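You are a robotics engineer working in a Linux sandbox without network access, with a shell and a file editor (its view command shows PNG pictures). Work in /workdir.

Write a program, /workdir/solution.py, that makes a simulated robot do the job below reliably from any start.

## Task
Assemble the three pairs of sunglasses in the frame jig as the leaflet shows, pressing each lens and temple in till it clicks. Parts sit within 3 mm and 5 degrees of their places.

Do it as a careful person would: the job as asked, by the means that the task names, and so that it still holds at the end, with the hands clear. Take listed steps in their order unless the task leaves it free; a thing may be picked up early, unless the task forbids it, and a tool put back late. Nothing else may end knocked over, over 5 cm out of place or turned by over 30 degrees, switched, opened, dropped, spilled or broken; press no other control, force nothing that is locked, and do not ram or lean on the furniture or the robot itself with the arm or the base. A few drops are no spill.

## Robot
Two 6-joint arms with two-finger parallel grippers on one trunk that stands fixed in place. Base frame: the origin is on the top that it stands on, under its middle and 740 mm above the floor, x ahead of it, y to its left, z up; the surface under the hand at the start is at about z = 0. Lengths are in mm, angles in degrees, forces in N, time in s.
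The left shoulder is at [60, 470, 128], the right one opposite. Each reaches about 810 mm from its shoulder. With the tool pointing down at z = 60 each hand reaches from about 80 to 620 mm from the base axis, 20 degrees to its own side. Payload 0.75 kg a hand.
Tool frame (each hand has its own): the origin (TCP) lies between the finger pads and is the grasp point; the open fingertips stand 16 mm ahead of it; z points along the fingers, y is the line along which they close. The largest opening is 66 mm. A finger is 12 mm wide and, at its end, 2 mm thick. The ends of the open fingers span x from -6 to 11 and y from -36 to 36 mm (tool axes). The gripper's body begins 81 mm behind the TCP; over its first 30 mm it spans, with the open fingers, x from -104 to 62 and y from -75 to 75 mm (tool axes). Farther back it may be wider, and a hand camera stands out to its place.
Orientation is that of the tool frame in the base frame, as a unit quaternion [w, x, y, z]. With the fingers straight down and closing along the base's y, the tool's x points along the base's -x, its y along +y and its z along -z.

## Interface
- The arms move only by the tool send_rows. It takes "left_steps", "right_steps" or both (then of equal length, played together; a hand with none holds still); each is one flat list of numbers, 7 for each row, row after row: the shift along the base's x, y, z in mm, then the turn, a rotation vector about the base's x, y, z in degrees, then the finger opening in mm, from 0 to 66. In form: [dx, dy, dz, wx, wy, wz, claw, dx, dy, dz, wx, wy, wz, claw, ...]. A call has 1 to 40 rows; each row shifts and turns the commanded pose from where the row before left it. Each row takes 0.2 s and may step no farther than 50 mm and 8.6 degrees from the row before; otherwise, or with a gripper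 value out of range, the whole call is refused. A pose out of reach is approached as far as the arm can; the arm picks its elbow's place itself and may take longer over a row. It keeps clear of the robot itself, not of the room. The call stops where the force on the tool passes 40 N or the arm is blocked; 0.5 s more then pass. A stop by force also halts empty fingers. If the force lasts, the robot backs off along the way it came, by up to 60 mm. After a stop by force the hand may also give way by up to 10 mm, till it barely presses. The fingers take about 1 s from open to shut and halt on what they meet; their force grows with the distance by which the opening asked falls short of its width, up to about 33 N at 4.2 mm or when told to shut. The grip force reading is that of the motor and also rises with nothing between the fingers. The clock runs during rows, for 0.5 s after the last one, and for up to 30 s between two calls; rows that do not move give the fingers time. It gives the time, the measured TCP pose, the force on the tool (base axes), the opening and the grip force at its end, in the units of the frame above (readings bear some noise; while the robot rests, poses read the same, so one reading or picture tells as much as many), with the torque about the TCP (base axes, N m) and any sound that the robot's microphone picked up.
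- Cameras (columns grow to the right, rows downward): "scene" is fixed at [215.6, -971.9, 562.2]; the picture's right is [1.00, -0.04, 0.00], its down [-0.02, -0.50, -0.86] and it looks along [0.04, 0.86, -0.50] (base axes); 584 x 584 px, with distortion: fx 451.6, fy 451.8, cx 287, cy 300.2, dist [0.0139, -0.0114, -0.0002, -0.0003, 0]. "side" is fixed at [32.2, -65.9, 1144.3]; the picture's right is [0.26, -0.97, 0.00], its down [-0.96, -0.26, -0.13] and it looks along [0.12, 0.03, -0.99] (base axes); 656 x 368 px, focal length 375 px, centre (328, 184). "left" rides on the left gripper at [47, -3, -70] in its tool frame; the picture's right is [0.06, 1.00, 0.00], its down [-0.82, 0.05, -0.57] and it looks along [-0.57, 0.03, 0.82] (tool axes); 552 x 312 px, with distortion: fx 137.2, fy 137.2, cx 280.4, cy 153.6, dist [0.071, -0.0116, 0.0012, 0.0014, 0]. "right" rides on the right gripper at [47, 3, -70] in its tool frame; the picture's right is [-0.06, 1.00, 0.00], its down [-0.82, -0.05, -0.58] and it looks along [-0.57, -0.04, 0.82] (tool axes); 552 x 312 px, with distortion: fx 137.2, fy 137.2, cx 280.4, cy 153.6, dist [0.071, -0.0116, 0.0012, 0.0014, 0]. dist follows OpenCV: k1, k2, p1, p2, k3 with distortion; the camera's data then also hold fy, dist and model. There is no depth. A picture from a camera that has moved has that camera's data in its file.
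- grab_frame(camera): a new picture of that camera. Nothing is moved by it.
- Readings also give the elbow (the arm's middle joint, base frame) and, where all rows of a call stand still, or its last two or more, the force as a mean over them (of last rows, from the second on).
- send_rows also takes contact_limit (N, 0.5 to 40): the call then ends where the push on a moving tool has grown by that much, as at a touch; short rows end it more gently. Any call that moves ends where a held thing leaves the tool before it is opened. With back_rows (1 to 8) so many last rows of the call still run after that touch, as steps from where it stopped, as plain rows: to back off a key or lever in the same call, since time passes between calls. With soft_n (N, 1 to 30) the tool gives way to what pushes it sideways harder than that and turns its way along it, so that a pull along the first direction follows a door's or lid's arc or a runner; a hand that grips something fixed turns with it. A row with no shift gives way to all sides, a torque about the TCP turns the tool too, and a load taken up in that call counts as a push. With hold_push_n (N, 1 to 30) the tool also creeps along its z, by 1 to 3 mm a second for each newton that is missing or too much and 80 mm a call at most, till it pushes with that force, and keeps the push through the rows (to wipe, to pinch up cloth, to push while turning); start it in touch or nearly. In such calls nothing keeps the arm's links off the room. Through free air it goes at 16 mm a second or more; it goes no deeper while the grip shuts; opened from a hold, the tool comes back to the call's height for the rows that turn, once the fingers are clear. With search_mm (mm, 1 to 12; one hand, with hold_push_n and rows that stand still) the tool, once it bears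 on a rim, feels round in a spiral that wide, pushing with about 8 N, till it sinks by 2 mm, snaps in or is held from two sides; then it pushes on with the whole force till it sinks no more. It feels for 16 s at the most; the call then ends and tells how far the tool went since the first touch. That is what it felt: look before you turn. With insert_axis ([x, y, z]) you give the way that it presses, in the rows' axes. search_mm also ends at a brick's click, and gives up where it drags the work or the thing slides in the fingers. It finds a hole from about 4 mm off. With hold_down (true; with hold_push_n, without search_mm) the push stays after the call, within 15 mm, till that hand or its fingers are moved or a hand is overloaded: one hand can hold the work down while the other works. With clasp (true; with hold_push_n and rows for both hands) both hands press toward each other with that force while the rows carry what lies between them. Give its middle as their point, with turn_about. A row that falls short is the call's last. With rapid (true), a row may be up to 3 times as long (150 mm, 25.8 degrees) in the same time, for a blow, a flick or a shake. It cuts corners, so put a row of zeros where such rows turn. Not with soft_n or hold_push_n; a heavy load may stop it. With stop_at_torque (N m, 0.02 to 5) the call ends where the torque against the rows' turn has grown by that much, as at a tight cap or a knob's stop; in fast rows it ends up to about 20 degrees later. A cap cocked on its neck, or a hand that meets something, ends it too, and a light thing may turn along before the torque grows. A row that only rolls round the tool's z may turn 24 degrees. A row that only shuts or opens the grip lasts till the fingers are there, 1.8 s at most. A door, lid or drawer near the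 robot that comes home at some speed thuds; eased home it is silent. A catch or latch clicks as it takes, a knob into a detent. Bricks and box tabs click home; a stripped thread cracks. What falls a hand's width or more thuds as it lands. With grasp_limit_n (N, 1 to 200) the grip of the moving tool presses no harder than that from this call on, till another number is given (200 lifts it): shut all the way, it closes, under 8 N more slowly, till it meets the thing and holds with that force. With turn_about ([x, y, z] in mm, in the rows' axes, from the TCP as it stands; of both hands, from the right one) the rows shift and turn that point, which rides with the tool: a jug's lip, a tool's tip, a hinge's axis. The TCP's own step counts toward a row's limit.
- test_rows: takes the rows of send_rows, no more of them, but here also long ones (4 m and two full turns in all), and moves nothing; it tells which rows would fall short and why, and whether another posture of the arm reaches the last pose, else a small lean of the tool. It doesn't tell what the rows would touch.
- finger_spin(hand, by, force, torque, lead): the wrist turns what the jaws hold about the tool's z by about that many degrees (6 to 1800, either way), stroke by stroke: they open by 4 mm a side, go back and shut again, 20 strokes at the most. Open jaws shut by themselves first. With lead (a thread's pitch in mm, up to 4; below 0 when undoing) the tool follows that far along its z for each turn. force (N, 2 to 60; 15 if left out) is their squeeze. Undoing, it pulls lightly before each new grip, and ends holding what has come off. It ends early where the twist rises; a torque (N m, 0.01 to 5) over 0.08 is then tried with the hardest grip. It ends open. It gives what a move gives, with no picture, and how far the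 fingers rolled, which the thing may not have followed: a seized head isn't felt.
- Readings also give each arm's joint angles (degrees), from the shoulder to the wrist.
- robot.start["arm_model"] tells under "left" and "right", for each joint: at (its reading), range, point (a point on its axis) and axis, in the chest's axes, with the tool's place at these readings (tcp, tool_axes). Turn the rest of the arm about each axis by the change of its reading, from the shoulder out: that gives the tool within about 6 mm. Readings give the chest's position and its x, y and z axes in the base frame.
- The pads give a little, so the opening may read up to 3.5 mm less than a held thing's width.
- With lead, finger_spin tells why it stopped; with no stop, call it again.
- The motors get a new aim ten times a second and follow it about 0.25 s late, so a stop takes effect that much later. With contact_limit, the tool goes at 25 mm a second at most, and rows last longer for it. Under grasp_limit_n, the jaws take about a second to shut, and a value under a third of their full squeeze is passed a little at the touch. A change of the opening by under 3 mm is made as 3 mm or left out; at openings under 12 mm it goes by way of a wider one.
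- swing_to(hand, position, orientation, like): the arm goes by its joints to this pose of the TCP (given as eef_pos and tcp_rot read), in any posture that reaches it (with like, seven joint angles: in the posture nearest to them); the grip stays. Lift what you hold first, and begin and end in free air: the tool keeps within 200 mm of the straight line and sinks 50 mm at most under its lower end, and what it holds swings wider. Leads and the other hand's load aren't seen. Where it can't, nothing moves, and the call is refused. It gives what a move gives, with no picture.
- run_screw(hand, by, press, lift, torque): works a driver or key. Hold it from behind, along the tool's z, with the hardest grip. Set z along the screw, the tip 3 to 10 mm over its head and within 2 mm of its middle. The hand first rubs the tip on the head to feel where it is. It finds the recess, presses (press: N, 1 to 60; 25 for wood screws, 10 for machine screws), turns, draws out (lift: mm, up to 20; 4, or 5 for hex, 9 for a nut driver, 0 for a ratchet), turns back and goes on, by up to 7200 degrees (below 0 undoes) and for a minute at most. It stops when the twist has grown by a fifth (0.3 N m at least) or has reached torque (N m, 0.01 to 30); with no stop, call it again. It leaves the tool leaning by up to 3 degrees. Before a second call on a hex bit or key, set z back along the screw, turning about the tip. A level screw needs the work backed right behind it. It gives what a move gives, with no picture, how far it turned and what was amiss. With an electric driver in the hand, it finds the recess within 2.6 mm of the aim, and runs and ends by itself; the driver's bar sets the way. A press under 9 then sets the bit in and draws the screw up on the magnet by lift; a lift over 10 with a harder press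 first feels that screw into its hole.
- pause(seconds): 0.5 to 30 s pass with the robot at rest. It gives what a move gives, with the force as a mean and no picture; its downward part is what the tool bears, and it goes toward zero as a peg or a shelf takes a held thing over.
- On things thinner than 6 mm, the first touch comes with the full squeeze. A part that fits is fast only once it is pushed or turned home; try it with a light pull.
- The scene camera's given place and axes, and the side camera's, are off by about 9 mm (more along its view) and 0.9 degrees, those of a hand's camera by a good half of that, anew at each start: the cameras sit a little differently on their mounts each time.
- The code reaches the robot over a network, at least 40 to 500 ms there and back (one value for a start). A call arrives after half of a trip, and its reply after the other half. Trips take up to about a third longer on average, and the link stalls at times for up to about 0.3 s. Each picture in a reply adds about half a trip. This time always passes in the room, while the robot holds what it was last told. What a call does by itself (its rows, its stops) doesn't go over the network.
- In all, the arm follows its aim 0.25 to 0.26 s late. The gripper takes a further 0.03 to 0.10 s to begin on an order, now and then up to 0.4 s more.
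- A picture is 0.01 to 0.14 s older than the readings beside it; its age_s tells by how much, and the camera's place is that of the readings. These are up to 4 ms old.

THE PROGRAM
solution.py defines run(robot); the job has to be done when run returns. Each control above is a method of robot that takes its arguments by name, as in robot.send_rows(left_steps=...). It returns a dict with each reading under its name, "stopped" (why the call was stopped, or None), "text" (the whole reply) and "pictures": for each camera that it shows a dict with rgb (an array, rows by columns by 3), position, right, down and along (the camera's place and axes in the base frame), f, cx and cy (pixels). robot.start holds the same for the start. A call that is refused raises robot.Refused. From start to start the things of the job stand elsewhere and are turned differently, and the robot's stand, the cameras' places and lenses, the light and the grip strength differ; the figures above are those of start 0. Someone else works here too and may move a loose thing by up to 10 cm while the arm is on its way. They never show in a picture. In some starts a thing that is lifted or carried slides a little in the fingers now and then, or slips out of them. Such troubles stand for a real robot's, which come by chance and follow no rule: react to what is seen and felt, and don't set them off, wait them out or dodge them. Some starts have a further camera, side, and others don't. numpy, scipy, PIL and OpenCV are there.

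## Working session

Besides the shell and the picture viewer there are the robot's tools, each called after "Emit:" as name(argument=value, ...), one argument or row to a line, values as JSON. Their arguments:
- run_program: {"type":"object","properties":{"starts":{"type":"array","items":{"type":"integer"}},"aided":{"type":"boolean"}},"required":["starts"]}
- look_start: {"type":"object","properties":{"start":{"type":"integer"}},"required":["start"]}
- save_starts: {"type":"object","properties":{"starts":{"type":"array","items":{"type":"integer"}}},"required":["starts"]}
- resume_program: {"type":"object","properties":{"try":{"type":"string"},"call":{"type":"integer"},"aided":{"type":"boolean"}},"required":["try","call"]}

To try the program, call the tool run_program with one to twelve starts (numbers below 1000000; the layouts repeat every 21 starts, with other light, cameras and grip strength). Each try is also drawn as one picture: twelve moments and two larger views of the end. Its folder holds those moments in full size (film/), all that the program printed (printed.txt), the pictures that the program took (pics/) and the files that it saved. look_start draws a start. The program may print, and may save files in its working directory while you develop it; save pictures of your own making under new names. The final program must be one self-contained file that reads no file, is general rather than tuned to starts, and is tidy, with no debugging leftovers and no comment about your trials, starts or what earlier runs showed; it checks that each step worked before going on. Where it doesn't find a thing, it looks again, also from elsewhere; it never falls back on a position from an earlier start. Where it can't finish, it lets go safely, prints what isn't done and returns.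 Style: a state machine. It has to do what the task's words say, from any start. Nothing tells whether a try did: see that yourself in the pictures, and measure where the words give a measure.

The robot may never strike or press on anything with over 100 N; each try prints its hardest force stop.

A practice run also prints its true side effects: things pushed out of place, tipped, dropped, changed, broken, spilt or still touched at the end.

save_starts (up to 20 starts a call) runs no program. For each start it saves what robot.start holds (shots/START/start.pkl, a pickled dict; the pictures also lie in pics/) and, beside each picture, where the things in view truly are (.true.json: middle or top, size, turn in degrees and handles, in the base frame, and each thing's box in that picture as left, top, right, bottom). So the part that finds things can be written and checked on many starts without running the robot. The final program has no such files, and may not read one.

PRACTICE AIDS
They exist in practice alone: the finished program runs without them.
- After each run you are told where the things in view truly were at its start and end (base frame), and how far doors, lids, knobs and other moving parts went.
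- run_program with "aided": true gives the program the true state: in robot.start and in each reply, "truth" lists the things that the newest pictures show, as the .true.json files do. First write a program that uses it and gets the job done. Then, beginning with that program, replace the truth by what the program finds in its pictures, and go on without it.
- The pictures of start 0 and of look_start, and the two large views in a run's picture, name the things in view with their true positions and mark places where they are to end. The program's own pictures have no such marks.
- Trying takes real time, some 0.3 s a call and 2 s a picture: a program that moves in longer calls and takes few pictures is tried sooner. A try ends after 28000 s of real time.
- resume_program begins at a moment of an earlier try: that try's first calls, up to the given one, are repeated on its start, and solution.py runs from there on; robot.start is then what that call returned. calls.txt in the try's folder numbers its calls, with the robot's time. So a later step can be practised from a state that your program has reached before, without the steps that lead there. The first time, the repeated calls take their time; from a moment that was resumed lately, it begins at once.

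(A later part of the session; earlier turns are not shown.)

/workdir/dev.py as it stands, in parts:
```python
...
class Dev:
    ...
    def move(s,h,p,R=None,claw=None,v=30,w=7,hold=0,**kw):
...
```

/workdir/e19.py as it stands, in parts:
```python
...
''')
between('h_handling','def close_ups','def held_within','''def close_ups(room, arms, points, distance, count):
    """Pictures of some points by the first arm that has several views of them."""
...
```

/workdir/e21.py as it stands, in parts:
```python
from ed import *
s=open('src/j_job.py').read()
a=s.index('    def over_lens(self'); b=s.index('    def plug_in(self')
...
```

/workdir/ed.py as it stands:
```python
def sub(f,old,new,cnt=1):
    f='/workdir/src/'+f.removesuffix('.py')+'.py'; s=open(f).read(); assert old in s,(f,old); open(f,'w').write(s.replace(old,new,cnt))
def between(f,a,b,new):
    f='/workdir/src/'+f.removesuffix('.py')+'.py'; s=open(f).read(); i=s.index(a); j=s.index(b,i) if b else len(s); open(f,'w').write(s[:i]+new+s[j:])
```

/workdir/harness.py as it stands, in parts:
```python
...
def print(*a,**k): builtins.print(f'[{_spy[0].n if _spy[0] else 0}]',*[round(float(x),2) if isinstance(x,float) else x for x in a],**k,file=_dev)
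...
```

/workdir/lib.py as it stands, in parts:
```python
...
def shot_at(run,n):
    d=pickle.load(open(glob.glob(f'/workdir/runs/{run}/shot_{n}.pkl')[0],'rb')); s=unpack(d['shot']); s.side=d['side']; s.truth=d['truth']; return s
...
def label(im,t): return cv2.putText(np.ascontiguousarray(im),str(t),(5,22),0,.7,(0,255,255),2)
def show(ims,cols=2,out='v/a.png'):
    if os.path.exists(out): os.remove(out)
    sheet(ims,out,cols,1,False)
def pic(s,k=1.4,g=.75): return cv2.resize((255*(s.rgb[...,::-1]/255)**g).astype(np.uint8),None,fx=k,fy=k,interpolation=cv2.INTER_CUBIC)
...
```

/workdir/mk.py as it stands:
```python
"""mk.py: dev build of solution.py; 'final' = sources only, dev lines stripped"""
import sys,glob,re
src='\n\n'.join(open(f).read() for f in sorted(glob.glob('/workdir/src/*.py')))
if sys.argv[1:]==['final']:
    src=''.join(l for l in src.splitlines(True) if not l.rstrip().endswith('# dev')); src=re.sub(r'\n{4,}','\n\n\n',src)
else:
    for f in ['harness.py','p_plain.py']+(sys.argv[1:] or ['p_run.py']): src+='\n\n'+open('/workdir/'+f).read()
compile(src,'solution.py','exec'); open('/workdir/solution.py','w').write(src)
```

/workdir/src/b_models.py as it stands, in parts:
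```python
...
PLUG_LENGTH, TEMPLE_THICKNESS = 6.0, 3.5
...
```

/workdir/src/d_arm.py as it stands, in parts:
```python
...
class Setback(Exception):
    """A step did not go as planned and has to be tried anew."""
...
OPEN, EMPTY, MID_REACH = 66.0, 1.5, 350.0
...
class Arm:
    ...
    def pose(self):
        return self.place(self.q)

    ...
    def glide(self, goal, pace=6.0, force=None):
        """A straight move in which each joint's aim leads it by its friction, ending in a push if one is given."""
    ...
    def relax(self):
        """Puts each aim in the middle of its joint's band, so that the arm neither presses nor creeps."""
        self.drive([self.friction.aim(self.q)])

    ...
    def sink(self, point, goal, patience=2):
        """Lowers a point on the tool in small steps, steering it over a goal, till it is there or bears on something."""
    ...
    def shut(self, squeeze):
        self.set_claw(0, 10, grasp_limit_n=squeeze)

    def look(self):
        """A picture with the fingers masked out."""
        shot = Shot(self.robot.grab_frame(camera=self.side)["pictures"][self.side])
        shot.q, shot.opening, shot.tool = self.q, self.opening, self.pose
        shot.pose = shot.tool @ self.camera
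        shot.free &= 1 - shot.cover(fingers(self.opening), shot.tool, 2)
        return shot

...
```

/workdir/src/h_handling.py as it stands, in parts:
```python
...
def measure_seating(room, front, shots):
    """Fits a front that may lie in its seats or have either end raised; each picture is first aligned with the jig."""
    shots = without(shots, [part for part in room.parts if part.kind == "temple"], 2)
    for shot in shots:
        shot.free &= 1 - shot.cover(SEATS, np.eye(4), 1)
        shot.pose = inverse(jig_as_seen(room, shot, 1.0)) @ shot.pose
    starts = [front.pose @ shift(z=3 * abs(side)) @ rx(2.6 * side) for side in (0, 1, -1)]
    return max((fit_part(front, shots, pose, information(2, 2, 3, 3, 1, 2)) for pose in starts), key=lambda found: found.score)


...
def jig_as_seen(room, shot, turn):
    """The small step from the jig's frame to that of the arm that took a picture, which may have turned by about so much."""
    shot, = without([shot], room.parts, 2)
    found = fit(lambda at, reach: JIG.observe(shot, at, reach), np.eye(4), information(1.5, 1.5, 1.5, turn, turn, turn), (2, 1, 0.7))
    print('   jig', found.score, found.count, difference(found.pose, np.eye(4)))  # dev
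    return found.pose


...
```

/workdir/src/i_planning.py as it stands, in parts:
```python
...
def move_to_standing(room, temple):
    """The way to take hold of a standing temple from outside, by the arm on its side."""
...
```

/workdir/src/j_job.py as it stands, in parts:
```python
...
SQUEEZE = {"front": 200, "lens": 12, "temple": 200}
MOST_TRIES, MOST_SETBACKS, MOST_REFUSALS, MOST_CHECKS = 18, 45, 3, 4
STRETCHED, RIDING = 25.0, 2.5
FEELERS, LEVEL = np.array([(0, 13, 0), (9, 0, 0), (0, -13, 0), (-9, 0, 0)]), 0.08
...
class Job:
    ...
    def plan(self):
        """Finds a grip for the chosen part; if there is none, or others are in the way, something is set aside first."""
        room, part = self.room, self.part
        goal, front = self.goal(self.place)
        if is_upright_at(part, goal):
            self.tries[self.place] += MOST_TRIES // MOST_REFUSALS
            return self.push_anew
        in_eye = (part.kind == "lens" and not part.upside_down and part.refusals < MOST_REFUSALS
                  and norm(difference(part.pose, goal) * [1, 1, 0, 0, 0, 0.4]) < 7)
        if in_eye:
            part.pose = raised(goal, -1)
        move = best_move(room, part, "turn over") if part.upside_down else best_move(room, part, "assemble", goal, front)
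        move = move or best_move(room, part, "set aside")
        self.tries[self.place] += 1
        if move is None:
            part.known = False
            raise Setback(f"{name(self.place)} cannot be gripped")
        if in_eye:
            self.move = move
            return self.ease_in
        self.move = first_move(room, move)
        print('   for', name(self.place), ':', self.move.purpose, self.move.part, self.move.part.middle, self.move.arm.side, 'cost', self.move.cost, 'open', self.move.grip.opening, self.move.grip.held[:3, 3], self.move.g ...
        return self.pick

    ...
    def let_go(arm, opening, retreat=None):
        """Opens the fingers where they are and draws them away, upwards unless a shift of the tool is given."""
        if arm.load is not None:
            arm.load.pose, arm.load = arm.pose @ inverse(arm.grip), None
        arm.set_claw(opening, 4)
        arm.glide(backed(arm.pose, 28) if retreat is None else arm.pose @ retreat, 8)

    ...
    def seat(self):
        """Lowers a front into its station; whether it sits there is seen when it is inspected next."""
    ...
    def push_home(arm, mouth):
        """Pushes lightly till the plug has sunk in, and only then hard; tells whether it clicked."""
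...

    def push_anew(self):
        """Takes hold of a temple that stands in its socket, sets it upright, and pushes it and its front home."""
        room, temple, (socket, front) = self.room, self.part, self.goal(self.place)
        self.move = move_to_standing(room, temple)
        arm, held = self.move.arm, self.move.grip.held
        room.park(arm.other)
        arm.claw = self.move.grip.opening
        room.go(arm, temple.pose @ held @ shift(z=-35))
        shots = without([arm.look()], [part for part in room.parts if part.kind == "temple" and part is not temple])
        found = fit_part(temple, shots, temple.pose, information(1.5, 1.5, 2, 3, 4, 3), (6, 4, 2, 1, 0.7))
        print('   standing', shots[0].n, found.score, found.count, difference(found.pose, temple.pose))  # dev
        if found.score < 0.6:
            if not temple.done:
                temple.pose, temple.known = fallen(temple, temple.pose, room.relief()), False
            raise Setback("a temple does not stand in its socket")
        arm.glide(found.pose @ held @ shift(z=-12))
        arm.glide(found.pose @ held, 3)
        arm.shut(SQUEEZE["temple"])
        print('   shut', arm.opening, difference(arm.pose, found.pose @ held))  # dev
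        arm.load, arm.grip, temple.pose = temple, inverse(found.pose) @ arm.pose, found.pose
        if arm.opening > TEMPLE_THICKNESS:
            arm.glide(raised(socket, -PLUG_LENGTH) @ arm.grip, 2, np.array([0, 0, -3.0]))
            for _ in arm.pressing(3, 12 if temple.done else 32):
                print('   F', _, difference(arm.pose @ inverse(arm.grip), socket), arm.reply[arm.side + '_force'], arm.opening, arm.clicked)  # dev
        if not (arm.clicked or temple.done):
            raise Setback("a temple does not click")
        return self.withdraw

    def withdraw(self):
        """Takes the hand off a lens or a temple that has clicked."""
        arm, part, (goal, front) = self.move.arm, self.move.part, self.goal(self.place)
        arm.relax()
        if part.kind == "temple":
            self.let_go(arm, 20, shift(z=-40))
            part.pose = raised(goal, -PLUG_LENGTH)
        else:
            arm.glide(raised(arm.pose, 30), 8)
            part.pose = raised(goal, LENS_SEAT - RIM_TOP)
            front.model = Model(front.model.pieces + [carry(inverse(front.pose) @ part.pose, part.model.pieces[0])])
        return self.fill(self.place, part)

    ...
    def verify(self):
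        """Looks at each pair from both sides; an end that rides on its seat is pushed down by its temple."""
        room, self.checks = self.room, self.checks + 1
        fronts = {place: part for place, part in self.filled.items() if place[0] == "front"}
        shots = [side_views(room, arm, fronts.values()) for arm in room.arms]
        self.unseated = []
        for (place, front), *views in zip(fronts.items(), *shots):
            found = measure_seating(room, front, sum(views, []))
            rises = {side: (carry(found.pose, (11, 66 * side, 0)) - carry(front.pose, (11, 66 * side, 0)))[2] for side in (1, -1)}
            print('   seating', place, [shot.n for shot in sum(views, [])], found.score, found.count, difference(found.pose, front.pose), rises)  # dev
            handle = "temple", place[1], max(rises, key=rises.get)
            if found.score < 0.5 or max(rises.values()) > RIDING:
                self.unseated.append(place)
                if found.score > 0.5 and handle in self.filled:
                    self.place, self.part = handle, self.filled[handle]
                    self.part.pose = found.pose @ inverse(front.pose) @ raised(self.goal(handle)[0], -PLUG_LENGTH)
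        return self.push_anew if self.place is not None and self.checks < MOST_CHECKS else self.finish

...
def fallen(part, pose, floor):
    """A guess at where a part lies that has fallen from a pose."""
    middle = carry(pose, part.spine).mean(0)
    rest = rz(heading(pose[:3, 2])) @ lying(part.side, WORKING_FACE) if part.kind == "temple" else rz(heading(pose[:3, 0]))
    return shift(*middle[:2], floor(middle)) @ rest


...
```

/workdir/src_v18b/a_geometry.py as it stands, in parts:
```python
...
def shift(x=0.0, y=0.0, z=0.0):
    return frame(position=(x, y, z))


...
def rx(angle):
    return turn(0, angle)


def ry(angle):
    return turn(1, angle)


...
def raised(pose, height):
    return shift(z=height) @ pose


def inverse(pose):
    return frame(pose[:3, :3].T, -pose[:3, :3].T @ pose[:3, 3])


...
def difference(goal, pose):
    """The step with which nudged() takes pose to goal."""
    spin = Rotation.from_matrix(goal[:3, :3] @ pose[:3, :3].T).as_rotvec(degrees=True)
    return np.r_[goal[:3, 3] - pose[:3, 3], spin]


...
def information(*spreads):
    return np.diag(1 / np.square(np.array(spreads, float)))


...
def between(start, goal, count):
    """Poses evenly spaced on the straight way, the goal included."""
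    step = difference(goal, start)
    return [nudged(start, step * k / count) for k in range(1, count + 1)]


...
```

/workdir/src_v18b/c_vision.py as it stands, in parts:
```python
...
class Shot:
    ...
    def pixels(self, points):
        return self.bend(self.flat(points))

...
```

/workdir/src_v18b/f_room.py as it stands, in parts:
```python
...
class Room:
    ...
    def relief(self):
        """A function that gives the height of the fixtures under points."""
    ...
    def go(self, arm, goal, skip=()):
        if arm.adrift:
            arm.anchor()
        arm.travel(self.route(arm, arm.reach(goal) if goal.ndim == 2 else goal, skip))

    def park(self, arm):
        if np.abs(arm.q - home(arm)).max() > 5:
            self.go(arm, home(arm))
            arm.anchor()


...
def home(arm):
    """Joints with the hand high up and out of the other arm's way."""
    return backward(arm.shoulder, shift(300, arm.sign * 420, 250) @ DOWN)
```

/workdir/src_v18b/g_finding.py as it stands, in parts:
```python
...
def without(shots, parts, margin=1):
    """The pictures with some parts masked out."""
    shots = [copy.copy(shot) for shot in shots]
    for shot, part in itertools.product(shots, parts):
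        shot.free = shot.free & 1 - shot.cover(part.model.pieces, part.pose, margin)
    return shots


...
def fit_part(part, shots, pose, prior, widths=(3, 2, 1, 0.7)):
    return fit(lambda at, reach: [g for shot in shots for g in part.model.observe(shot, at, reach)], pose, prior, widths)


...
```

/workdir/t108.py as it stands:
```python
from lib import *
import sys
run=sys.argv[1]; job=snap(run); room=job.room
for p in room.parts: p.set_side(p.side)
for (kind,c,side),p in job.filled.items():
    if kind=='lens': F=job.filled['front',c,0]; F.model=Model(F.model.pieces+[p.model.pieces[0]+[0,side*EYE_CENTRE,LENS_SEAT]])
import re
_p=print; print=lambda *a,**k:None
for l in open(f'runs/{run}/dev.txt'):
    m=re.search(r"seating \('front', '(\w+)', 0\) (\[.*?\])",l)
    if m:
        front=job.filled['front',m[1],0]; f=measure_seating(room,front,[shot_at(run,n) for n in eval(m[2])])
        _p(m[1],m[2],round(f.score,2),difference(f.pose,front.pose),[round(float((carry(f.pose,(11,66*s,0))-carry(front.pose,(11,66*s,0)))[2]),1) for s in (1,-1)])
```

```bash
cd /workdir; cp final_066.py solution.py; cat runs/$(ls runs | tail -1)/dev.txt | cut -c1-220
```

```text
[2000] resume /workdir/v/067_start312.pkl 0
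[2000] CHOOSE t 1666.0 cpu 0.87
[2000] VERIFY t 1666.0 cpu 0.88
[2016]    jig 0.89 45 [-0.48  0.06 -0.38  0.07 -0.04  0.06]
[2016]    jig 0.87 45 [ 0.56 -0.09  0.55 -0.08 -0.27 -0.23]
[2016]    seating ('front', 'red', 0) [2003, 2012] 0.96 113 [-0.05 -0.4  -0.24 -0.08 -0.31  0.08] {1: np.float64(-0.2682592937664623), -1: np.float64(-0.08989777529081167)}
[2016]    jig 0.84 66 [ 0.02 -1.06 -0.33  0.06  0.44 -0.18]
[2016]    jig 0.88 77 [ 1.4  -0.33 -0.23 -0.03 -0.15 -0.13]
[2016]    seating ('front', 'brown', 0) [2005, 2014] 0.96 114 [-0.19 -0.06  0.15 -0.01 -0.51  0.43] {1: np.float64(0.23347501696522777), -1: np.float64(0.26133050613059616)}
[2016]    jig 0.9 61 [-1.1  -0.96  0.21  0.19  0.26 -0.06]
[2016]    jig 0.87 66 [ 0.8  -0.56 -0.92  0.25 -0.31 -0.4 ]
[2016]    seating ('front', 'black', 0) [2007, 2016] 0.98 127 [ 1.89 -0.23  3.17  2.64 -0.71 -0.82] {1: np.float64(6.347082631177518), -1: np.float64(0.26373568568156713)}
[2016] PUSH_ANEW t 1696.7 cpu 1.91
[2020]    standing 2020 0.8 80 [-1.01 -0.26  1.39  1.31 -1.    1.28]
[2023]    shut 6.5 [ 1.44 -0.73  0.42  0.12 -0.22 -0.11]
[2025]    F 3 [ 1.88 -2.31  1.12 -0.89 -0.3   0.19] [-1.3, -1.0, 9.2] 6.5 False
[2026]    F 6 [ 2.21 -2.61  1.03 -0.9  -0.45  0.3 ] [-0.6, -2.6, 11.9] 6.5 False
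[2027]    F 9 [ 2.25 -2.59  1.02 -0.88 -0.48  0.38] [-0.1, -0.6, 15.3] 6.5 False
[2028]    F 12 [ 2.57 -2.47  1.3  -0.76 -0.42  0.79] [-0.2, -2.7, 19.5] 6.5 False
[2028] WITHDRAW t 1726.1 cpu 2.13
[2031] DONE the black pair's left temple
[2031] CHOOSE t 1731.6 cpu 2.15
[2031] VERIFY t 1731.6 cpu 2.15
[2045]    jig 0.93 42 [-0.88 -0.72 -0.12  0.02 -0.31  0.06]
[2045]    jig 0.82 45 [ 0.92 -0.25  0.71  0.05 -0.42 -0.18]
[2045]    seating ('front', 'red', 0) [2033, 2041] 0.95 120 [ 0.16  0.46 -0.48 -0.04 -0.44 -0.03] {1: np.float64(-0.4344315164647732), -1: np.float64(-0.35141063302814857)}
[2045]    jig 0.85 69 [-0.88 -0.25  0.12  0.17  0.03 -0.37]
[2045]    jig 0.89 75 [ 1.69 -0.6   0.26 -0.02 -0.09 -0.01]
[2045]    seating ('front', 'brown', 0) [2035, 2043] 0.97 115 [-0.09 -0.36  0.19  0.01  0.11  0.08] {1: np.float64(0.18103657920355332), -1: np.float64(0.15026407566946176)}
[2045]    jig 0.86 73 [-1.14 -1.34  0.8   0.    0.12 -0.12]
[2045]    jig 0.87 63 [ 0.56 -0.52 -0.8   0.43 -0.27 -0.46]
[2045]    seating ('front', 'black', 0) [2037, 2045] 0.96 133 [ 2.78  1.66  3.2   2.82 -0.9  -1.97] {1: np.float64(6.624822315605865), -1: np.float64(0.09312481826030883)}
[2045] PUSH_ANEW t 1758.2 cpu 3.21
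[2049]    standing 2049 0.77 78 [-0.99  0.04  1.13  0.16 -1.07  0.89]
[2052]    shut 6.5 [ 0.36 -1.11 -0.37  0.16 -0.    0.07]
[2054]    F 3 [ 2.8  -1.73  1.26 -0.98 -0.51  0.45] [1.2, -1.6, 7.9] 6.5 False
[2055]    F 6 [ 3.08 -2.43  1.45 -1.01 -0.69  0.8 ] [1.4, -1.1, 10.9] 6.5 False
[2056]    F 9 [ 3.12 -2.29  1.34 -0.86 -0.83  0.93] [2.9, -3.2, 13.1] 6.5 False
[2057]    F 12 [ 3.1  -2.14  1.34 -0.81 -0.93  0.98] [1.9, -5.3, 17.4] 6.5 False
[2057] WITHDRAW t 1787.8 cpu 3.44
[2060] DONE the black pair's left temple
[2060] CHOOSE t 1793.1 cpu 3.46
[2060] VERIFY t 1793.1 cpu 3.47
[2074]    jig 0.91 44 [-1.07 -0.33 -0.49  0.12  0.   -0.08]
[2074]    jig 0.88 42 [ 1.48 -0.23  0.38 -0.01 -0.43 -0.26]
[2074]    seating ('front', 'red', 0) [2062, 2070] 0.97 124 [ 0.07 -0.03 -0.42 -0.21 -0.06  0.05] {1: np.float64(-0.6576681571573975), -1: np.float64(-0.16509459805358162)}
[2074]    jig 0.85 54 [-0.08 -0.93 -0.11  0.03  0.45 -0.26]
[2074]    jig 0.9 76 [ 1.99 -0.03 -0.18  0.02  0.07 -0.04]
[2074]    seating ('front', 'brown', 0) [2064, 2072] 0.98 111 [-0.68  0.    0.17  0.02 -0.45  0.31] {1: np.float64(0.2836236697280743), -1: np.float64(0.2299883706013972)}
[2074]    jig 0.84 69 [-0.98 -0.59  0.43  0.14  0.33 -0.23]
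[2074]    jig 0.88 61 [ 0.51 -0.55 -1.04  0.04  0.   -0.09]
[2074]    seating ('front', 'black', 0) [2066, 2074] 0.86 135 [ 7.71 -2.21  2.02  0.68 -2.21 -1.06] {1: np.float64(3.2505352582112526), -1: np.float64(1.6389713455258281)}
[2074] PUSH_ANEW t 1819.9 cpu 4.54
[2078]    standing 2078 0.27 95 [-3.64  1.13 -1.73 -2.52  2.19  0.42]
[2078] SETBACK a temple does not stand in its socket ['  File "solution.py", line 1886, in run', '    state = state()']
[2078] RECOVER t 1833.5 cpu 4.7
[2080] CHOOSE t 1836.8 cpu 4.71
[2080] VERIFY t 1836.8 cpu 4.72
[2094]    jig 0.91 43 [-0.75 -0.25 -0.41  0.04 -0.17  0.07]
[2094]    jig 0.82 44 [ 1.13 -0.3   0.53  0.11 -0.38 -0.24]
[2094]    seating ('front', 'red', 0) [2082, 2090] 0.95 120 [ 0.19 -0.01 -0.26 -0.03 -0.39 -0.05] {1: np.float64(-0.21975189387862493), -1: np.float64(-0.14356646488742442)}
[2094]    jig 0.85 61 [-0.13 -0.59 -0.31  0.12  0.44 -0.26]
[2094]    jig 0.9 75 [ 1.23  0.05 -0.18  0.    0.02 -0.05]
[2094]    seating ('front', 'brown', 0) [2084, 2092] 0.98 114 [-0.39 -0.02  0.2   0.05 -0.51  0.36] {1: np.float64(0.3579777494018064), -1: np.float64(0.23934053485484874)}
[2094]    jig 0.78 78 [-1.02 -1.09  0.16  0.26  0.18 -0.49]
[2094]    jig 0.87 65 [ 0.69 -0.51 -1.12  0.24 -0.26 -0.3 ]
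[2094]    seating ('front', 'black', 0) [2086, 2094] 0.87 106 [ 8.16 -1.57  2.31  0.39 -1.34 -1.1 ] {1: np.float64(3.0217157791428253), -1: np.float64(2.1048063062109676)}
[2096] Not done: the black pair's front.
[2096] Setbacks on the way: a temple does not stand in its socket.
[2096] cpu 5.86 t 1871.4
```

```bash
cd /workdir; cat > t109.py <<'E'
from lib import *
import sys
run=sys.argv[1]; k=float(sys.argv[2]); ims=[]
for n in map(int,sys.argv[3:]):
    s=shot_at(run,n); c=s.pixels(np.array([-70,66*(1 if s.side=='left' else -1),18.])).astype(int)
    im=pic(s,k); x,y=int(c[0]*k),int(c[1]*k); ims.append(label(cv2.getRectSubPix(im,(560,420),(x,y)),f'{n} {s.side}'))
show(ims,3)
E
python t109.py 074_start312 5 2005 2007 2020 2037 2049 2066 2016 2045 2074
```

```text
(no output)
```

View /workdir/v/a.png

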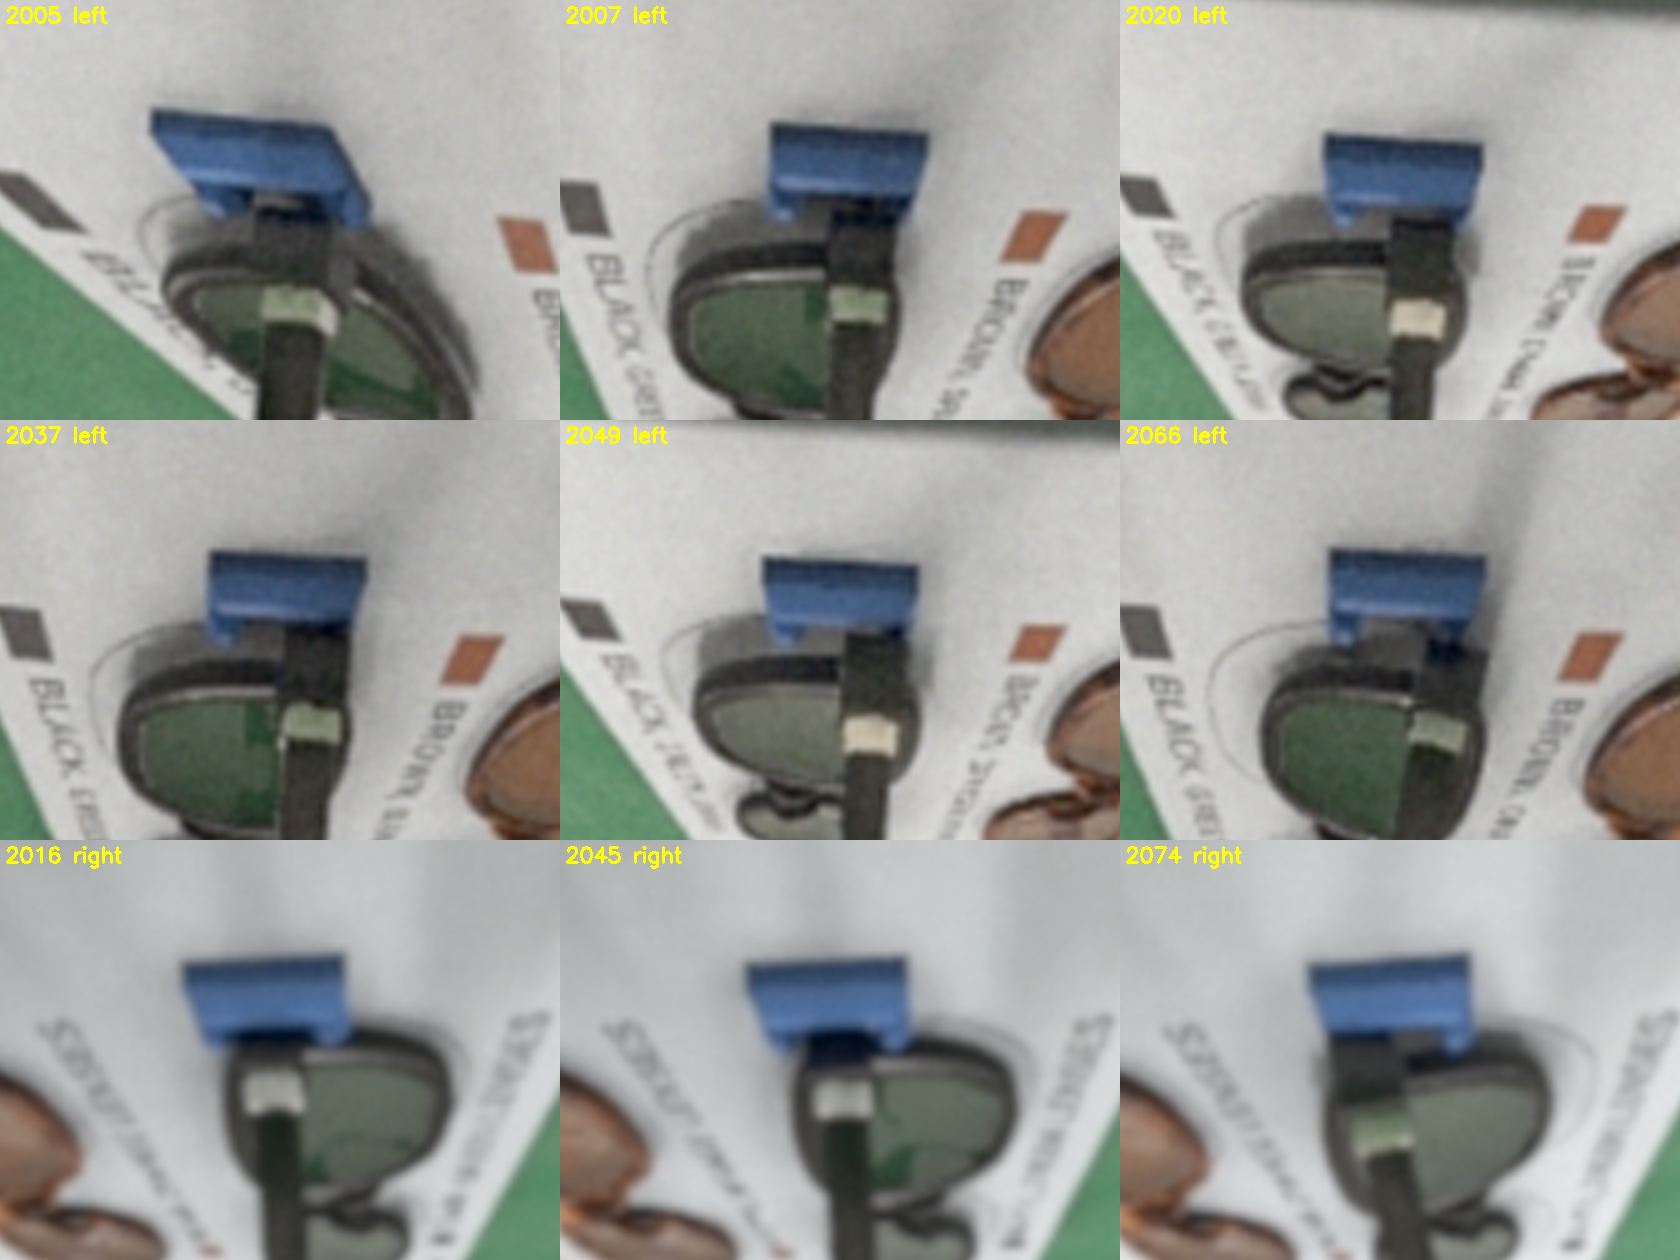

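```bash
cd /workdir; python - <<'E'
from ed import *
between('j_job','    def push_anew(self):','    def withdraw(self):','''    def take_standing(self):
        """Takes hold, from outside, of a temple that stands in its socket; then sets it upright and pushes it home.

        If it is fast already, its end of the front is lifted off the seat's wall and lowered into the seat.
        """
        room, temple, (socket, front) = self.room, self.part, self.goal(self.place)
        self.move = move_to_standing(room, temple)
        arm, held = self.move.arm, self.move.grip.held
        room.park(arm.other)
        arm.claw = self.move.grip.opening
        room.go(arm, temple.pose @ held @ shift(z=-35))
        shot, = without([arm.look()], [part for part in room.parts if part.kind == "temple" and part is not temple])
        seen = jig_as_seen(room, shot, 0.5)
        found = fit_part(temple, [shot], seen @ temple.pose, information(1.5, 1, 1.5, 2, 5, 2), (8, 6, 4, 2, 1, 0.7))
        print('   standing', shot.n, found.score, found.count, difference(found.pose, seen @ temple.pose))  # dev
        if found.score < 0.55:
            if not temple.done:
                temple.pose, temple.known = fallen(temple, temple.pose, room.relief()), False
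            raise Setback("a temple does not stand in its socket")
        arm.glide(found.pose @ held @ shift(z=-12))
        arm.glide(found.pose @ held, 3)
        arm.shut(SQUEEZE["temple"])
        print('   shut', arm.opening, difference(arm.pose, found.pose @ held))  # dev
        arm.load, arm.grip, temple.pose = temple, inverse(found.pose) @ arm.pose, found.pose
        if arm.opening < EMPTY:
            raise Setback("the fingers did not get hold of a standing temple")
        goal = seen @ raised(socket, -PLUG_LENGTH)
        if temple.done:
            arm.glide(raised(arm.pose, 5), 2)
            arm.glide(raised(goal, 13) @ rx(3 * temple.side) @ arm.grip, 2)
            print('   lifted', difference(arm.pose @ inverse(arm.grip), goal))  # dev
            arm.sink(inverse(arm.grip)[:3, 3], goal[:3, 3] + [0, 0, 3])
            print('   sunk', difference(arm.pose @ inverse(arm.grip), goal))  # dev
        arm.glide(goal @ arm.grip, 2, np.array([0, 0, -2.0]))
        print('   down', difference(arm.pose @ inverse(arm.grip), goal))  # dev
        if not (temple.done or self.push_home(arm, seen @ socket)):
            raise Setback("a temple does not click")
        return self.withdraw

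''')
s=open('src/j_job.py').read().replace('self.push_anew','self.take_standing'); open('src/j_job.py','w').write(s)
sub('j_job','an end that rides on its seat is pushed down by its temple."""','an end that rides on its seat\'s wall is put back by its temple."""')
sub('j_job','''        room, temple, (socket, front) = self.room, self.part, self.goal(self.place)
        self.move = move_to''','''        room, temple, (socket, _) = self.room, self.part, self.goal(self.place)
        self.move = move_to''')
sub('h_handling','''    starts = [front.pose @ shift(z=3 * abs(side)) @ rx(2.6 * side) for side in (0, 1, -1)]
    return max((fit_part(front, shots, pose, information(2, 2, 3, 3, 1, 2)) for pose in starts), key=lambda found: found.score)
''','''    starts = [shift(), shift(z=3) @ rx(2.6), shift(z=3) @ rx(-2.6), shift(5, 0, 4.5) @ ry(-9), shift(-5, 0, 4.5) @ ry(-9)]
    fits = [fit_part(front, shots, front.pose @ start, information(2, 2, 3, 3, 2, 2)) for start in starts]
    return max(fits, key=lambda found: found.score)
''')
sub('h_handling','may lie in its seats or have either end raised;','may lie in its seats or on their walls;')
E
grep -n -A2 "^def shift" src/a_geometry.py; python t108.py 074_start312 | grep -v jig
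cat > hook.py <<'E'
globals()['MOST_SETBACKS']=12
for a in job.room.arms: a.command=a.read_pose; a.claw=a.opening
def misplace(job,colour,side,dx):
    room=job.room; t=job.filled['temple',colour,side]; m=move_to_standing(room,t); arm,held=m.arm,m.grip.held
    room.park(arm.other); arm.claw=22; room.go(arm,t.pose@held@shift(z=-35)); tool=jig_as_seen(room,arm.look(),.5)@t.pose@held
    arm.glide(tool@shift(z=-12)); arm.glide(tool,3); arm.shut(200); tool=arm.pose
    arm.glide(raised(tool,13),2); arm.glide(shift(dx,0,13)@tool,2); arm.glide(shift(dx,0,6)@tool,2); arm.relax(); job.let_go(arm,20,shift(z=-40))
globals()['misplace']=misplace
def _exp(state,job=job):
    def truth(tag):
        job.room.arms[0].look(); a={t['name']:t for t in job.robot.truth}; job.room.arms[1].look(); a.update({t['name']:t for t in job.robot.truth})
        print('TRUTH',tag,[(n[:5],t['centre'],t['yaw'],t['tilt']) for n,t in a.items() if 'front' in n])
    job.run(job.choose); truth('natural')
    for c,s,dx in (('brown',-1,5),('red',1,-5.5),('black',-1,-5.5),('brown',1,7)):
        misplace(job,c,s,dx); truth(f'misplaced {c} {s} {dx}'); job.checks=0; job.setbacks=[]; job.run(job.choose); truth('after')
        if job.unseated: break
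globals()['EXPERIMENT']=_exp
E
python mk.py
```

```text
20:def shift(x=0.0, y=0.0, z=0.0):
21-    return frame(position=(x, y, z))
22-
red [2003, 2012] 0.97 [ 0.03 -0.27 -0.16  0.04 -0.54  0.08] [-0.0, -0.1]
brown [2005, 2014] 0.96 [-0.23 -0.01  0.24  0.11 -0.57  0.59] [0.5, 0.2]
black [2007, 2016] 0.94 [ 2.17  0.16  3.38  2.92 -1.85 -1.15] [7.1, 0.3]
red [2033, 2041] 0.96 [ 0.37  0.66  0.4   0.15 -5.   -0.04] [1.5, 1.2]
brown [2035, 2043] 0.97 [-0.35  0.06  0.41  0.13 -1.7   0.46] [0.9, 0.6]
black [2037, 2045] 0.91 [ 2.92  1.65  3.37  2.77 -1.72 -2.13] [6.9, 0.5]
red [2062, 2070] 0.97 [-0.02  0.13 -0.65 -0.18  0.68  0.01] [-1.0, -0.6]
brown [2064, 2072] 0.99 [-0.61 -0.    0.21  0.07 -0.81  0.34] [0.4, 0.3]
black [2066, 2074] 0.96 [  7.97  -1.29   4.54   0.43 -10.54  -1.53] [7.2, 5.9]
red [2082, 2090] 0.95 [ 0.37  0.04  0.57 -0.01 -4.48 -0.12] [1.4, 1.4]
brown [2084, 2092] 0.98 [-0.36 -0.11  0.31  0.06 -1.02  0.4 ] [0.6, 0.4]
black [2086, 2094] 0.98 [  8.32  -1.38   5.04   0.44 -10.76  -1.2 ] [7.7, 6.5]
```

```bash
cd /workdir; python - <<'E'
from ed import *
sub('j_job','STRETCHED, RIDING = 25.0, 2.5','STRETCHED, RIDING = 25.0, 3.2')
E
python mk.py; cat snap.txt
```

```text
/workdir/v/067_start312.pkl
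```

Emit:
resume_program(
  try="067_start312",
  call=941,
  aided=true,
)

```text
start 312: the program ran to its end; ended at 2407 s after 376 calls; force stops 0; side effects: none; picture: runs/075_start312/film.png
truly, at the start (base frame, mm): black sunglass front middle [230.0, 160.0, 21.0], turned -176.0 degrees; brown sunglass front middle [307.0, -10.0, 18.0], turned 48.0 degrees; red sunglass front middle [439.0, 5.0, 22.0], turned -90.0 degrees; green left-hand lens middle [418.0, -204.0, 25.0], turned -90.0 degrees; green right-hand lens middle [419.0, -278.0, 25.0], turned -90.0 degrees; orange left-hand lens middle [266.0, -205.0, 25.0], turned -90.0 degrees; orange right-hand lens middle [267.0, -279.0, 25.0], turned -90.0 degrees; grey left-hand lens middle [342.0, -205.0, 25.0], turned -90.0 degrees; grey right-hand lens middle [343.0, -278.0, 25.0], turned -90.0 degrees; black left-hand plug-in temple middle [354.0, -133.0, 4.0], turned 58.0 degrees; black right-hand plug-in temple middle [517.0, -310.0, 6.0], turned -121.0 degrees; brown left-hand plug-in temple middle [476.0, -108.0, 4.0], turned 138.0 degrees; brown right-hand plug-in temple middle [286.0, -487.0, 3.0], turned 25.0 degrees; red left-hand plug-in temple middle [193.0, -249.0, 4.0], turned -26.0 degrees; red right-hand plug-in temple middle [435.0, -401.0, 3.0], turned -48.0 degrees; cotton mop middle [415.0, 440.0, 9.0], turned -90.0 degrees
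truly, at the end (base frame, mm): black sunglass front middle [276.0, -31.0, 18.0], turned -90.0 degrees; brown sunglass front middle [355.0, -30.0, 18.0], turned -90.0 degrees; red sunglass front middle [435.0, -30.0, 18.0], turned -90.0 degrees; green left-hand lens middle [275.0, 4.0, 15.0], turned -90.0 degrees; green right-hand lens middle [275.0, -65.0, 15.0], turned -90.0 degrees; orange left-hand lens middle [354.0, 5.0, 15.0], turned -90.0 degrees; orange right-hand lens middle [355.0, -64.0, 15.0], turned -89.0 degrees; grey left-hand lens middle [434.0, 5.0, 15.0], turned -90.0 degrees; grey right-hand lens middle [434.0, -65.0, 15.0], turned -90.0 degrees; black left-hand plug-in temple middle [271.0, 30.0, 92.0], turned -91.0 degrees; black right-hand plug-in temple middle [271.0, -90.0, 92.0], turned -93.0 degrees; brown left-hand plug-in temple middle [350.0, 31.0, 92.0], turned -90.0 degrees; brown right-hand plug-in temple middle [351.0, -90.0, 92.0], turned -90.0 degrees; red left-hand plug-in temple middle [430.0, 30.0, 92.0], turned -90.0 degrees; red right-hand plug-in temple middle [430.0, -90.0, 92.0], turned -92.0 degrees; temple holder middle [321.0, -387.0, 17.0], turned -93.0 degrees
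filled 15 setbacks 0 t 2406.3
```

```bash
cd /workdir; cp final_066.py solution.py; grep -vE "  jig|CHOOSE|WITHDRAW" runs/$(ls runs | tail -1)/dev.txt | sed 's/np.float64//g; s/\(\.[0-9]\)[0-9]*/\1/g; s/  */ /g' | cut -c1-190
```

```text
[2000] resume /workdir/v/067_start312.pkl 0.0
[2000] VERIFY t 1666.0 cpu 1.0
[2016] seating ('front', 'red', 0) [2003, 2012] 0.9 119 [-0.0 0.1 -0.5 -0.1 -0.2 -0.0] {1: (-0.5), -1: (-0.3)}
[2016] seating ('front', 'brown', 0) [2005, 2014] 0.9 118 [-0.2 -0.6 0.2 0.0 -0.5 -0.0] {1: (0.4), -1: (0.3)}
[2016] seating ('front', 'black', 0) [2007, 2016] 0.9 127 [ 1.8 -0.0 3.2 2.9 -1.0 -0.9] {1: (6.8), -1: (-0.0)}
[2016] TAKE_STANDING t 1696.9 cpu 2.3
[2020] standing 2020 0.8 81 [-0.0 -0.0 1.4 1.0 -0.8 0.8]
[2023] shut 6.5 [ 0.2 -0.9 0.0 0.0 -0.3 -0.0]
[2025] lifted [ 0.2 0.4 11.9 2.9 -0. 0.0]
[2034] sunk [-0.7 -0.2 5.2 3.1 0.6 0.0]
[2035] down [-0.4 -0.1 1.3 -0.4 0.3 0.3]
[2038] DONE the black pair's left temple
[2038] VERIFY t 1740.4 cpu 2.7
[2052] seating ('front', 'red', 0) [2040, 2048] 0.9 124 [ 0.1 0.2 -0.0 -0.2 -0.9 -0.0] {1: (-0.1), -1: (0.3)}
[2052] seating ('front', 'brown', 0) [2042, 2050] 0.9 114 [-0.2 -0.2 0.3 0.0 -0.6 0.1] {1: (0.5), -1: (0.3)}
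[2052] seating ('front', 'black', 0) [2044, 2052] 0.9 112 [ 0.5 0.2 0.4 0.0 -0.6 0.1] {1: (0.6), -1: (0.4)}
[2054] All three pairs are assembled.
[2056] TRUTH natural [('black', [276.0, -30.0, 18.0], -90.0, 0), ('brown', [356.0, -30.0, 18.0], -90.0, 0), ('red s', [436.0, -30.0, 18.0], -90.0, 0)]
[2069] TRUTH misplaced brown -1 5 [('black', [276.0, -30.0, 18.0], -90.0, 0), ('brown', [363.0, -30.0, 23.0], -88.0, 11), ('red s', [436.0, -30.0, 18.0], -90.0, 0)]
[2069] VERIFY t 1801.2 cpu 4.6
[2085] seating ('front', 'red', 0) [2073, 2081] 0.9 122 [ 0.0 -0.0 0.0 -0.0 -1.2 0.1 ] {1: (0.2), -1: (0.2)}
[2085] seating ('front', 'brown', 0) [2075, 2083] 0.9 145 [ 7.5 0.2 4.7 -0.2 -11.0 3.1] {1: (6.2), -1: (7.5)}
[2085] seating ('front', 'black', 0) [2077, 2085] 0.9 108 [ 0.4 0.4 0.3 0.0 -1.1 0.1] {1: (0.6), -1: (0.4)}
[2085] TAKE_STANDING t 1838.1 cpu 6.1
[2087] standing 2087 0.7 57 [-0.2 0.0 0.9 -0.3 -0.4 -0.7]
[2090] shut 6.5 [ 1.2 0.6 -0.0 -0.0 -0.1 0.0]
[2092] lifted [ 1.2 -0.1 13.5 -2.7 -0.0 -0.1]
[2100] sunk [-1.0 -0.0 3.4 -2.5 0.1 -0.0]
[2101] down [-0.3 0.2 1.0 0.4 0.2 -0.0]
[2104] DONE the brown pair's right temple
[2104] VERIFY t 1871.5 cpu 6.4
[2120] seating ('front', 'red', 0) [2108, 2116] 0.9 112 [ 0.2 0.0 0.9 0.0 -5.7 -0.0] {1: (2.0), -1: (1.9)}
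[2120] seating ('front', 'brown', 0) [2110, 2118] 0.9 120 [ 0.7 1.6 3.2 2.6 -1.9 -0.8] {1: (6.7), -1: (0.5)}
[2120] seating ('front', 'black', 0) [2112, 2120] 0.9 111 [ 0.5 0.8 1.2 0.4 -5.1 -0.0] {1: (2.7), -1: (1.6)}
[2120] TAKE_STANDING t 1907.4 cpu 7.6
[2124] standing 2124 0.8 85 [ 0.0 -0.1 1.5 1.7 -0.0 1.2]
[2127] shut 6.5 [ 0.7 -1.5 0.2 0.0 -0.0 -0.0]
[2129] lifted [ 2.2 0.7 13.3 3.0 0.1 0.2]
[2145] sunk [ 0.7 -0.7 7.9 1.6 -0.5 0.3]
[2146] down [ 1.1 -1.5 8.1 -0.9 0.1 0.1]
[2149] DONE the brown pair's left temple
[2149] VERIFY t 1959.7 cpu 8.0
[2163] seating ('front', 'red', 0) [2151, 2159] 0.9 114 [ 0.0 0.1 0.9 -0.0 -5.6 0.0] {1: (2.0), -1: (2.0)}
[2163] seating ('front', 'brown', 0) [2153, 2161] 0.9 130 [ 3.4 0.4 3.2 2.8 -1.9 -3.4] {1: (6.9), -1: (0.3)}
[2163] seating ('front', 'black', 0) [2155, 2163] 0.9 118 [ 0.5 0.2 0.1 -0.0 -0.6 0.0] {1: (0.2), -1: (0.2)}
[2163] TAKE_STANDING t 1985.8 cpu 9.1
[2167] standing 2167 0.7 88 [ 0.4 -0.0 1.5 2. -0.1 1.2]
[2170] shut 6.5 [ 0.8 -2.2 0.1 0.0 0.1 0.1 ]
[2172] lifted [-0.1 -0.0 13.4 3.3 -0.1 -0.0]
[2184] sunk [-1.2 -0.6 3.4 1.7 -1.1 0.0]
[2185] down [-1.3 -0.4 1.4 -0.2 0.0 0.1]
[2188] DONE the brown pair's left temple
[2188] VERIFY t 2032.1 cpu 9.5
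[2202] seating ('front', 'red', 0) [2190, 2198] 0.9 120 [ 0.1 0.2 -0.8 -0.0 -0.2 -0.0] {1: (-0.7), -1: (-0.7)}
[2202] seating ('front', 'brown', 0) [2192, 2200] 0.9 110 [-0.1 -0.2 0.3 -0.0 -0.5 -0.0] {1: (0.4), -1: (0.4)}
[2202] seating ('front', 'black', 0) [2194, 2202] 0.9 104 [ 0.6 0.7 1.5 0.3 -5.9 -0.1] {1: (3.1), -1: (2.3)}
[2204] All three pairs are assembled.
[2206] TRUTH after [('black', [276.0, -30.0, 18.0], -90.0, 0), ('brown', [356.0, -30.0, 18.0], -90.0, 0), ('red s', [436.0, -30.0, 18.0], -90.0, 0)]
[2219] TRUTH misplaced red 1 -5.5 [('black', [276.0, -30.0, 18.0], -90.0, 0), ('brown', [356.0, -30.0, 18.0], -90.0, 0), ('red s', [435.0, -30.0, 18.0], -90.0, 0), ('front', [349.0, 181.0, 9
[2219] VERIFY t 2092.1 cpu 11.0
[2233] seating ('front', 'red', 0) [2221, 2229] 0.9 113 [-0.8 -0.3 -0.1 0.1 -2.1 0.0] {1: (0.3), -1: (0.0)}
[2233] seating ('front', 'brown', 0) [2223, 2231] 0.9 114 [-0.6 -0.1 0.1 -0.0 -0.3 0.4] {1: (0.1), -1: (0.2)}
[2233] seating ('front', 'black', 0) [2225, 2233] 0.9 105 [ 0.6 0. 1. -0.4 -5.3 0.4] {1: (1.5), -1: (2.5)}
[2235] All three pairs are assembled.
[2237] TRUTH after [('black', [276.0, -30.0, 18.0], -90.0, 0), ('brown', [356.0, -30.0, 18.0], -90.0, 0), ('red s', [435.0, -30.0, 18.0], -90.0, 0)]
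[2250] TRUTH misplaced black -1 -5.5 [('black', [273.0, -30.0, 21.0], -89.0, 3), ('brown', [356.0, -30.0, 18.0], -90.0, 0), ('red s', [435.0, -30.0, 18.0], -90.0, 0)]
[2250] VERIFY t 2153.4 cpu 12.9
[2266] seating ('front', 'red', 0) [2254, 2262] 0.9 113 [-0.8 -0.6 -0.0 -0.0 -1.7 0.0] {1: (0.2), -1: (0.4)}
[2266] seating ('front', 'brown', 0) [2256, 2264] 0.9 101 [ 0.1 0.5 1.3 0.3 -5.1 0.6] {1: (2.7), -1: (1.9)}
[2266] seating ('front', 'black', 0) [2258, 2266] 0.9 108 [-1.6 0.7 3.7 3.0 -2.9 1.4] {1: (7.8), -1: (0.7)}
[2266] TAKE_STANDING t 2190.5 cpu 14.4
[2270] standing 2270 0.8 81 [0.0 0.0 0.3 0.4 0.8 0.0]
[2273] shut 6.5 [ 0.8 -1.6 -0.0 -0.1 -0.2 0.0]
[2275] lifted [ 0.1 0.2 12.8 3.1 0.0 0.0]
[2287] sunk [-1.0 0.4 2.5 2.6 0.4 -0.2]
[2288] down [-1.2 -0.1 0.5 -0.1 0.2 0.1]
[2291] DONE the black pair's left temple
[2291] VERIFY t 2237.8 cpu 14.9
[2305] seating ('front', 'red', 0) [2293, 2301] 0.9 120 [-1.0 -0.3 -0.4 -0.6 0.4 0.5] {1: (-1.2), -1: (0.1)}
[2305] seating ('front', 'brown', 0) [2295, 2303] 0.9 119 [-0.0 0.2 1.1 0.1 -4.8 0.5] {1: (2.1), -1: (1.9)}
[2305] seating ('front', 'black', 0) [2297, 2305] 0.9 109 [ 0.3 -0.1 0.2 -0.0 -1.2 0.0] {1: (0.4), -1: (0.5)}
[2307] All three pairs are assembled.
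[2309] TRUTH after [('black', [276.0, -31.0, 18.0], -90.0, 0), ('brown', [356.0, -30.0, 18.0], -90.0, 0), ('red s', [435.0, -30.0, 18.0], -90.0, 0)]
[2322] TRUTH misplaced brown 1 7 [('black', [276.0, -31.0, 18.0], -90.0, 0), ('brown', [366.0, -30.0, 23.0], -92.0, 13), ('red s', [435.0, -30.0, 18.0], -90.0, 0), ('front', [349.0, 181.0, 9
[2322] VERIFY t 2298.5 cpu 16.8
[2336] seating ('front', 'red', 0) [2324, 2332] 0.9 111 [-0.7 -0.6 0.8 -0.1 -6.4 0.2] {1: (1.9), -1: (2.1)}
[2336] seating ('front', 'brown', 0) [2326, 2334] 0.9 156 [ 11.5 -0.7 5.1 0.3 -12.2 -1.8] {1: (8.0), -1: (6.8)}
[2336] seating ('front', 'black', 0) [2328, 2336] 0.9 111 [ 0.4 -0.1 0.5 0.2 -1.8 0.1] {1: (1.1), -1: (0.6)}
[2336] TAKE_STANDING t 2326.0 cpu 18.3
[2340] standing 2340 0.7 61 [ 0.7 -0.0 0.2 0.5 0.1 0.2]
[2343] shut 6.5 [ 0.3 -1.3 0.4 0.0 -0.4 -0.0]
[2345] lifted [ 0.3 1.0 12.1 3.1 0.2 -0.0]
[2354] sunk [-0.6 -0.0 3.4 2.5 -0.1 -0.1 ]
[2355] down [-0.9 0.3 -0.4 -0.1 0.2 0.1]
[2358] DONE the brown pair's left temple
[2358] VERIFY t 2371.6 cpu 18.7
[2372] seating ('front', 'red', 0) [2360, 2368] 0.9 126 [-1.0 -0.1 -0.9 -0.4 0.3 0.3] {1: (-1.4), -1: (-0.5)}
[2372] seating ('front', 'brown', 0) [2362, 2370] 0.9 108 [-0.4 0.5 0.3 0.1 -1.7 0.5] {1: (0.9), -1: (0.4)}
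[2372] seating ('front', 'black', 0) [2364, 2372] 0.9 114 [ 0.4 -0.3 0.9 0.1 -4.4 0.1] {1: (1.9), -1: (1.5)}
[2374] All three pairs are assembled.
[2376] TRUTH after [('black', [276.0, -31.0, 18.0], -90.0, 0), ('brown', [355.0, -30.0, 18.0], -90.0, 0), ('red s', [435.0, -30.0, 18.0], -90.0, 0)]
[2376] cpu 20.5 t 2406.3
```

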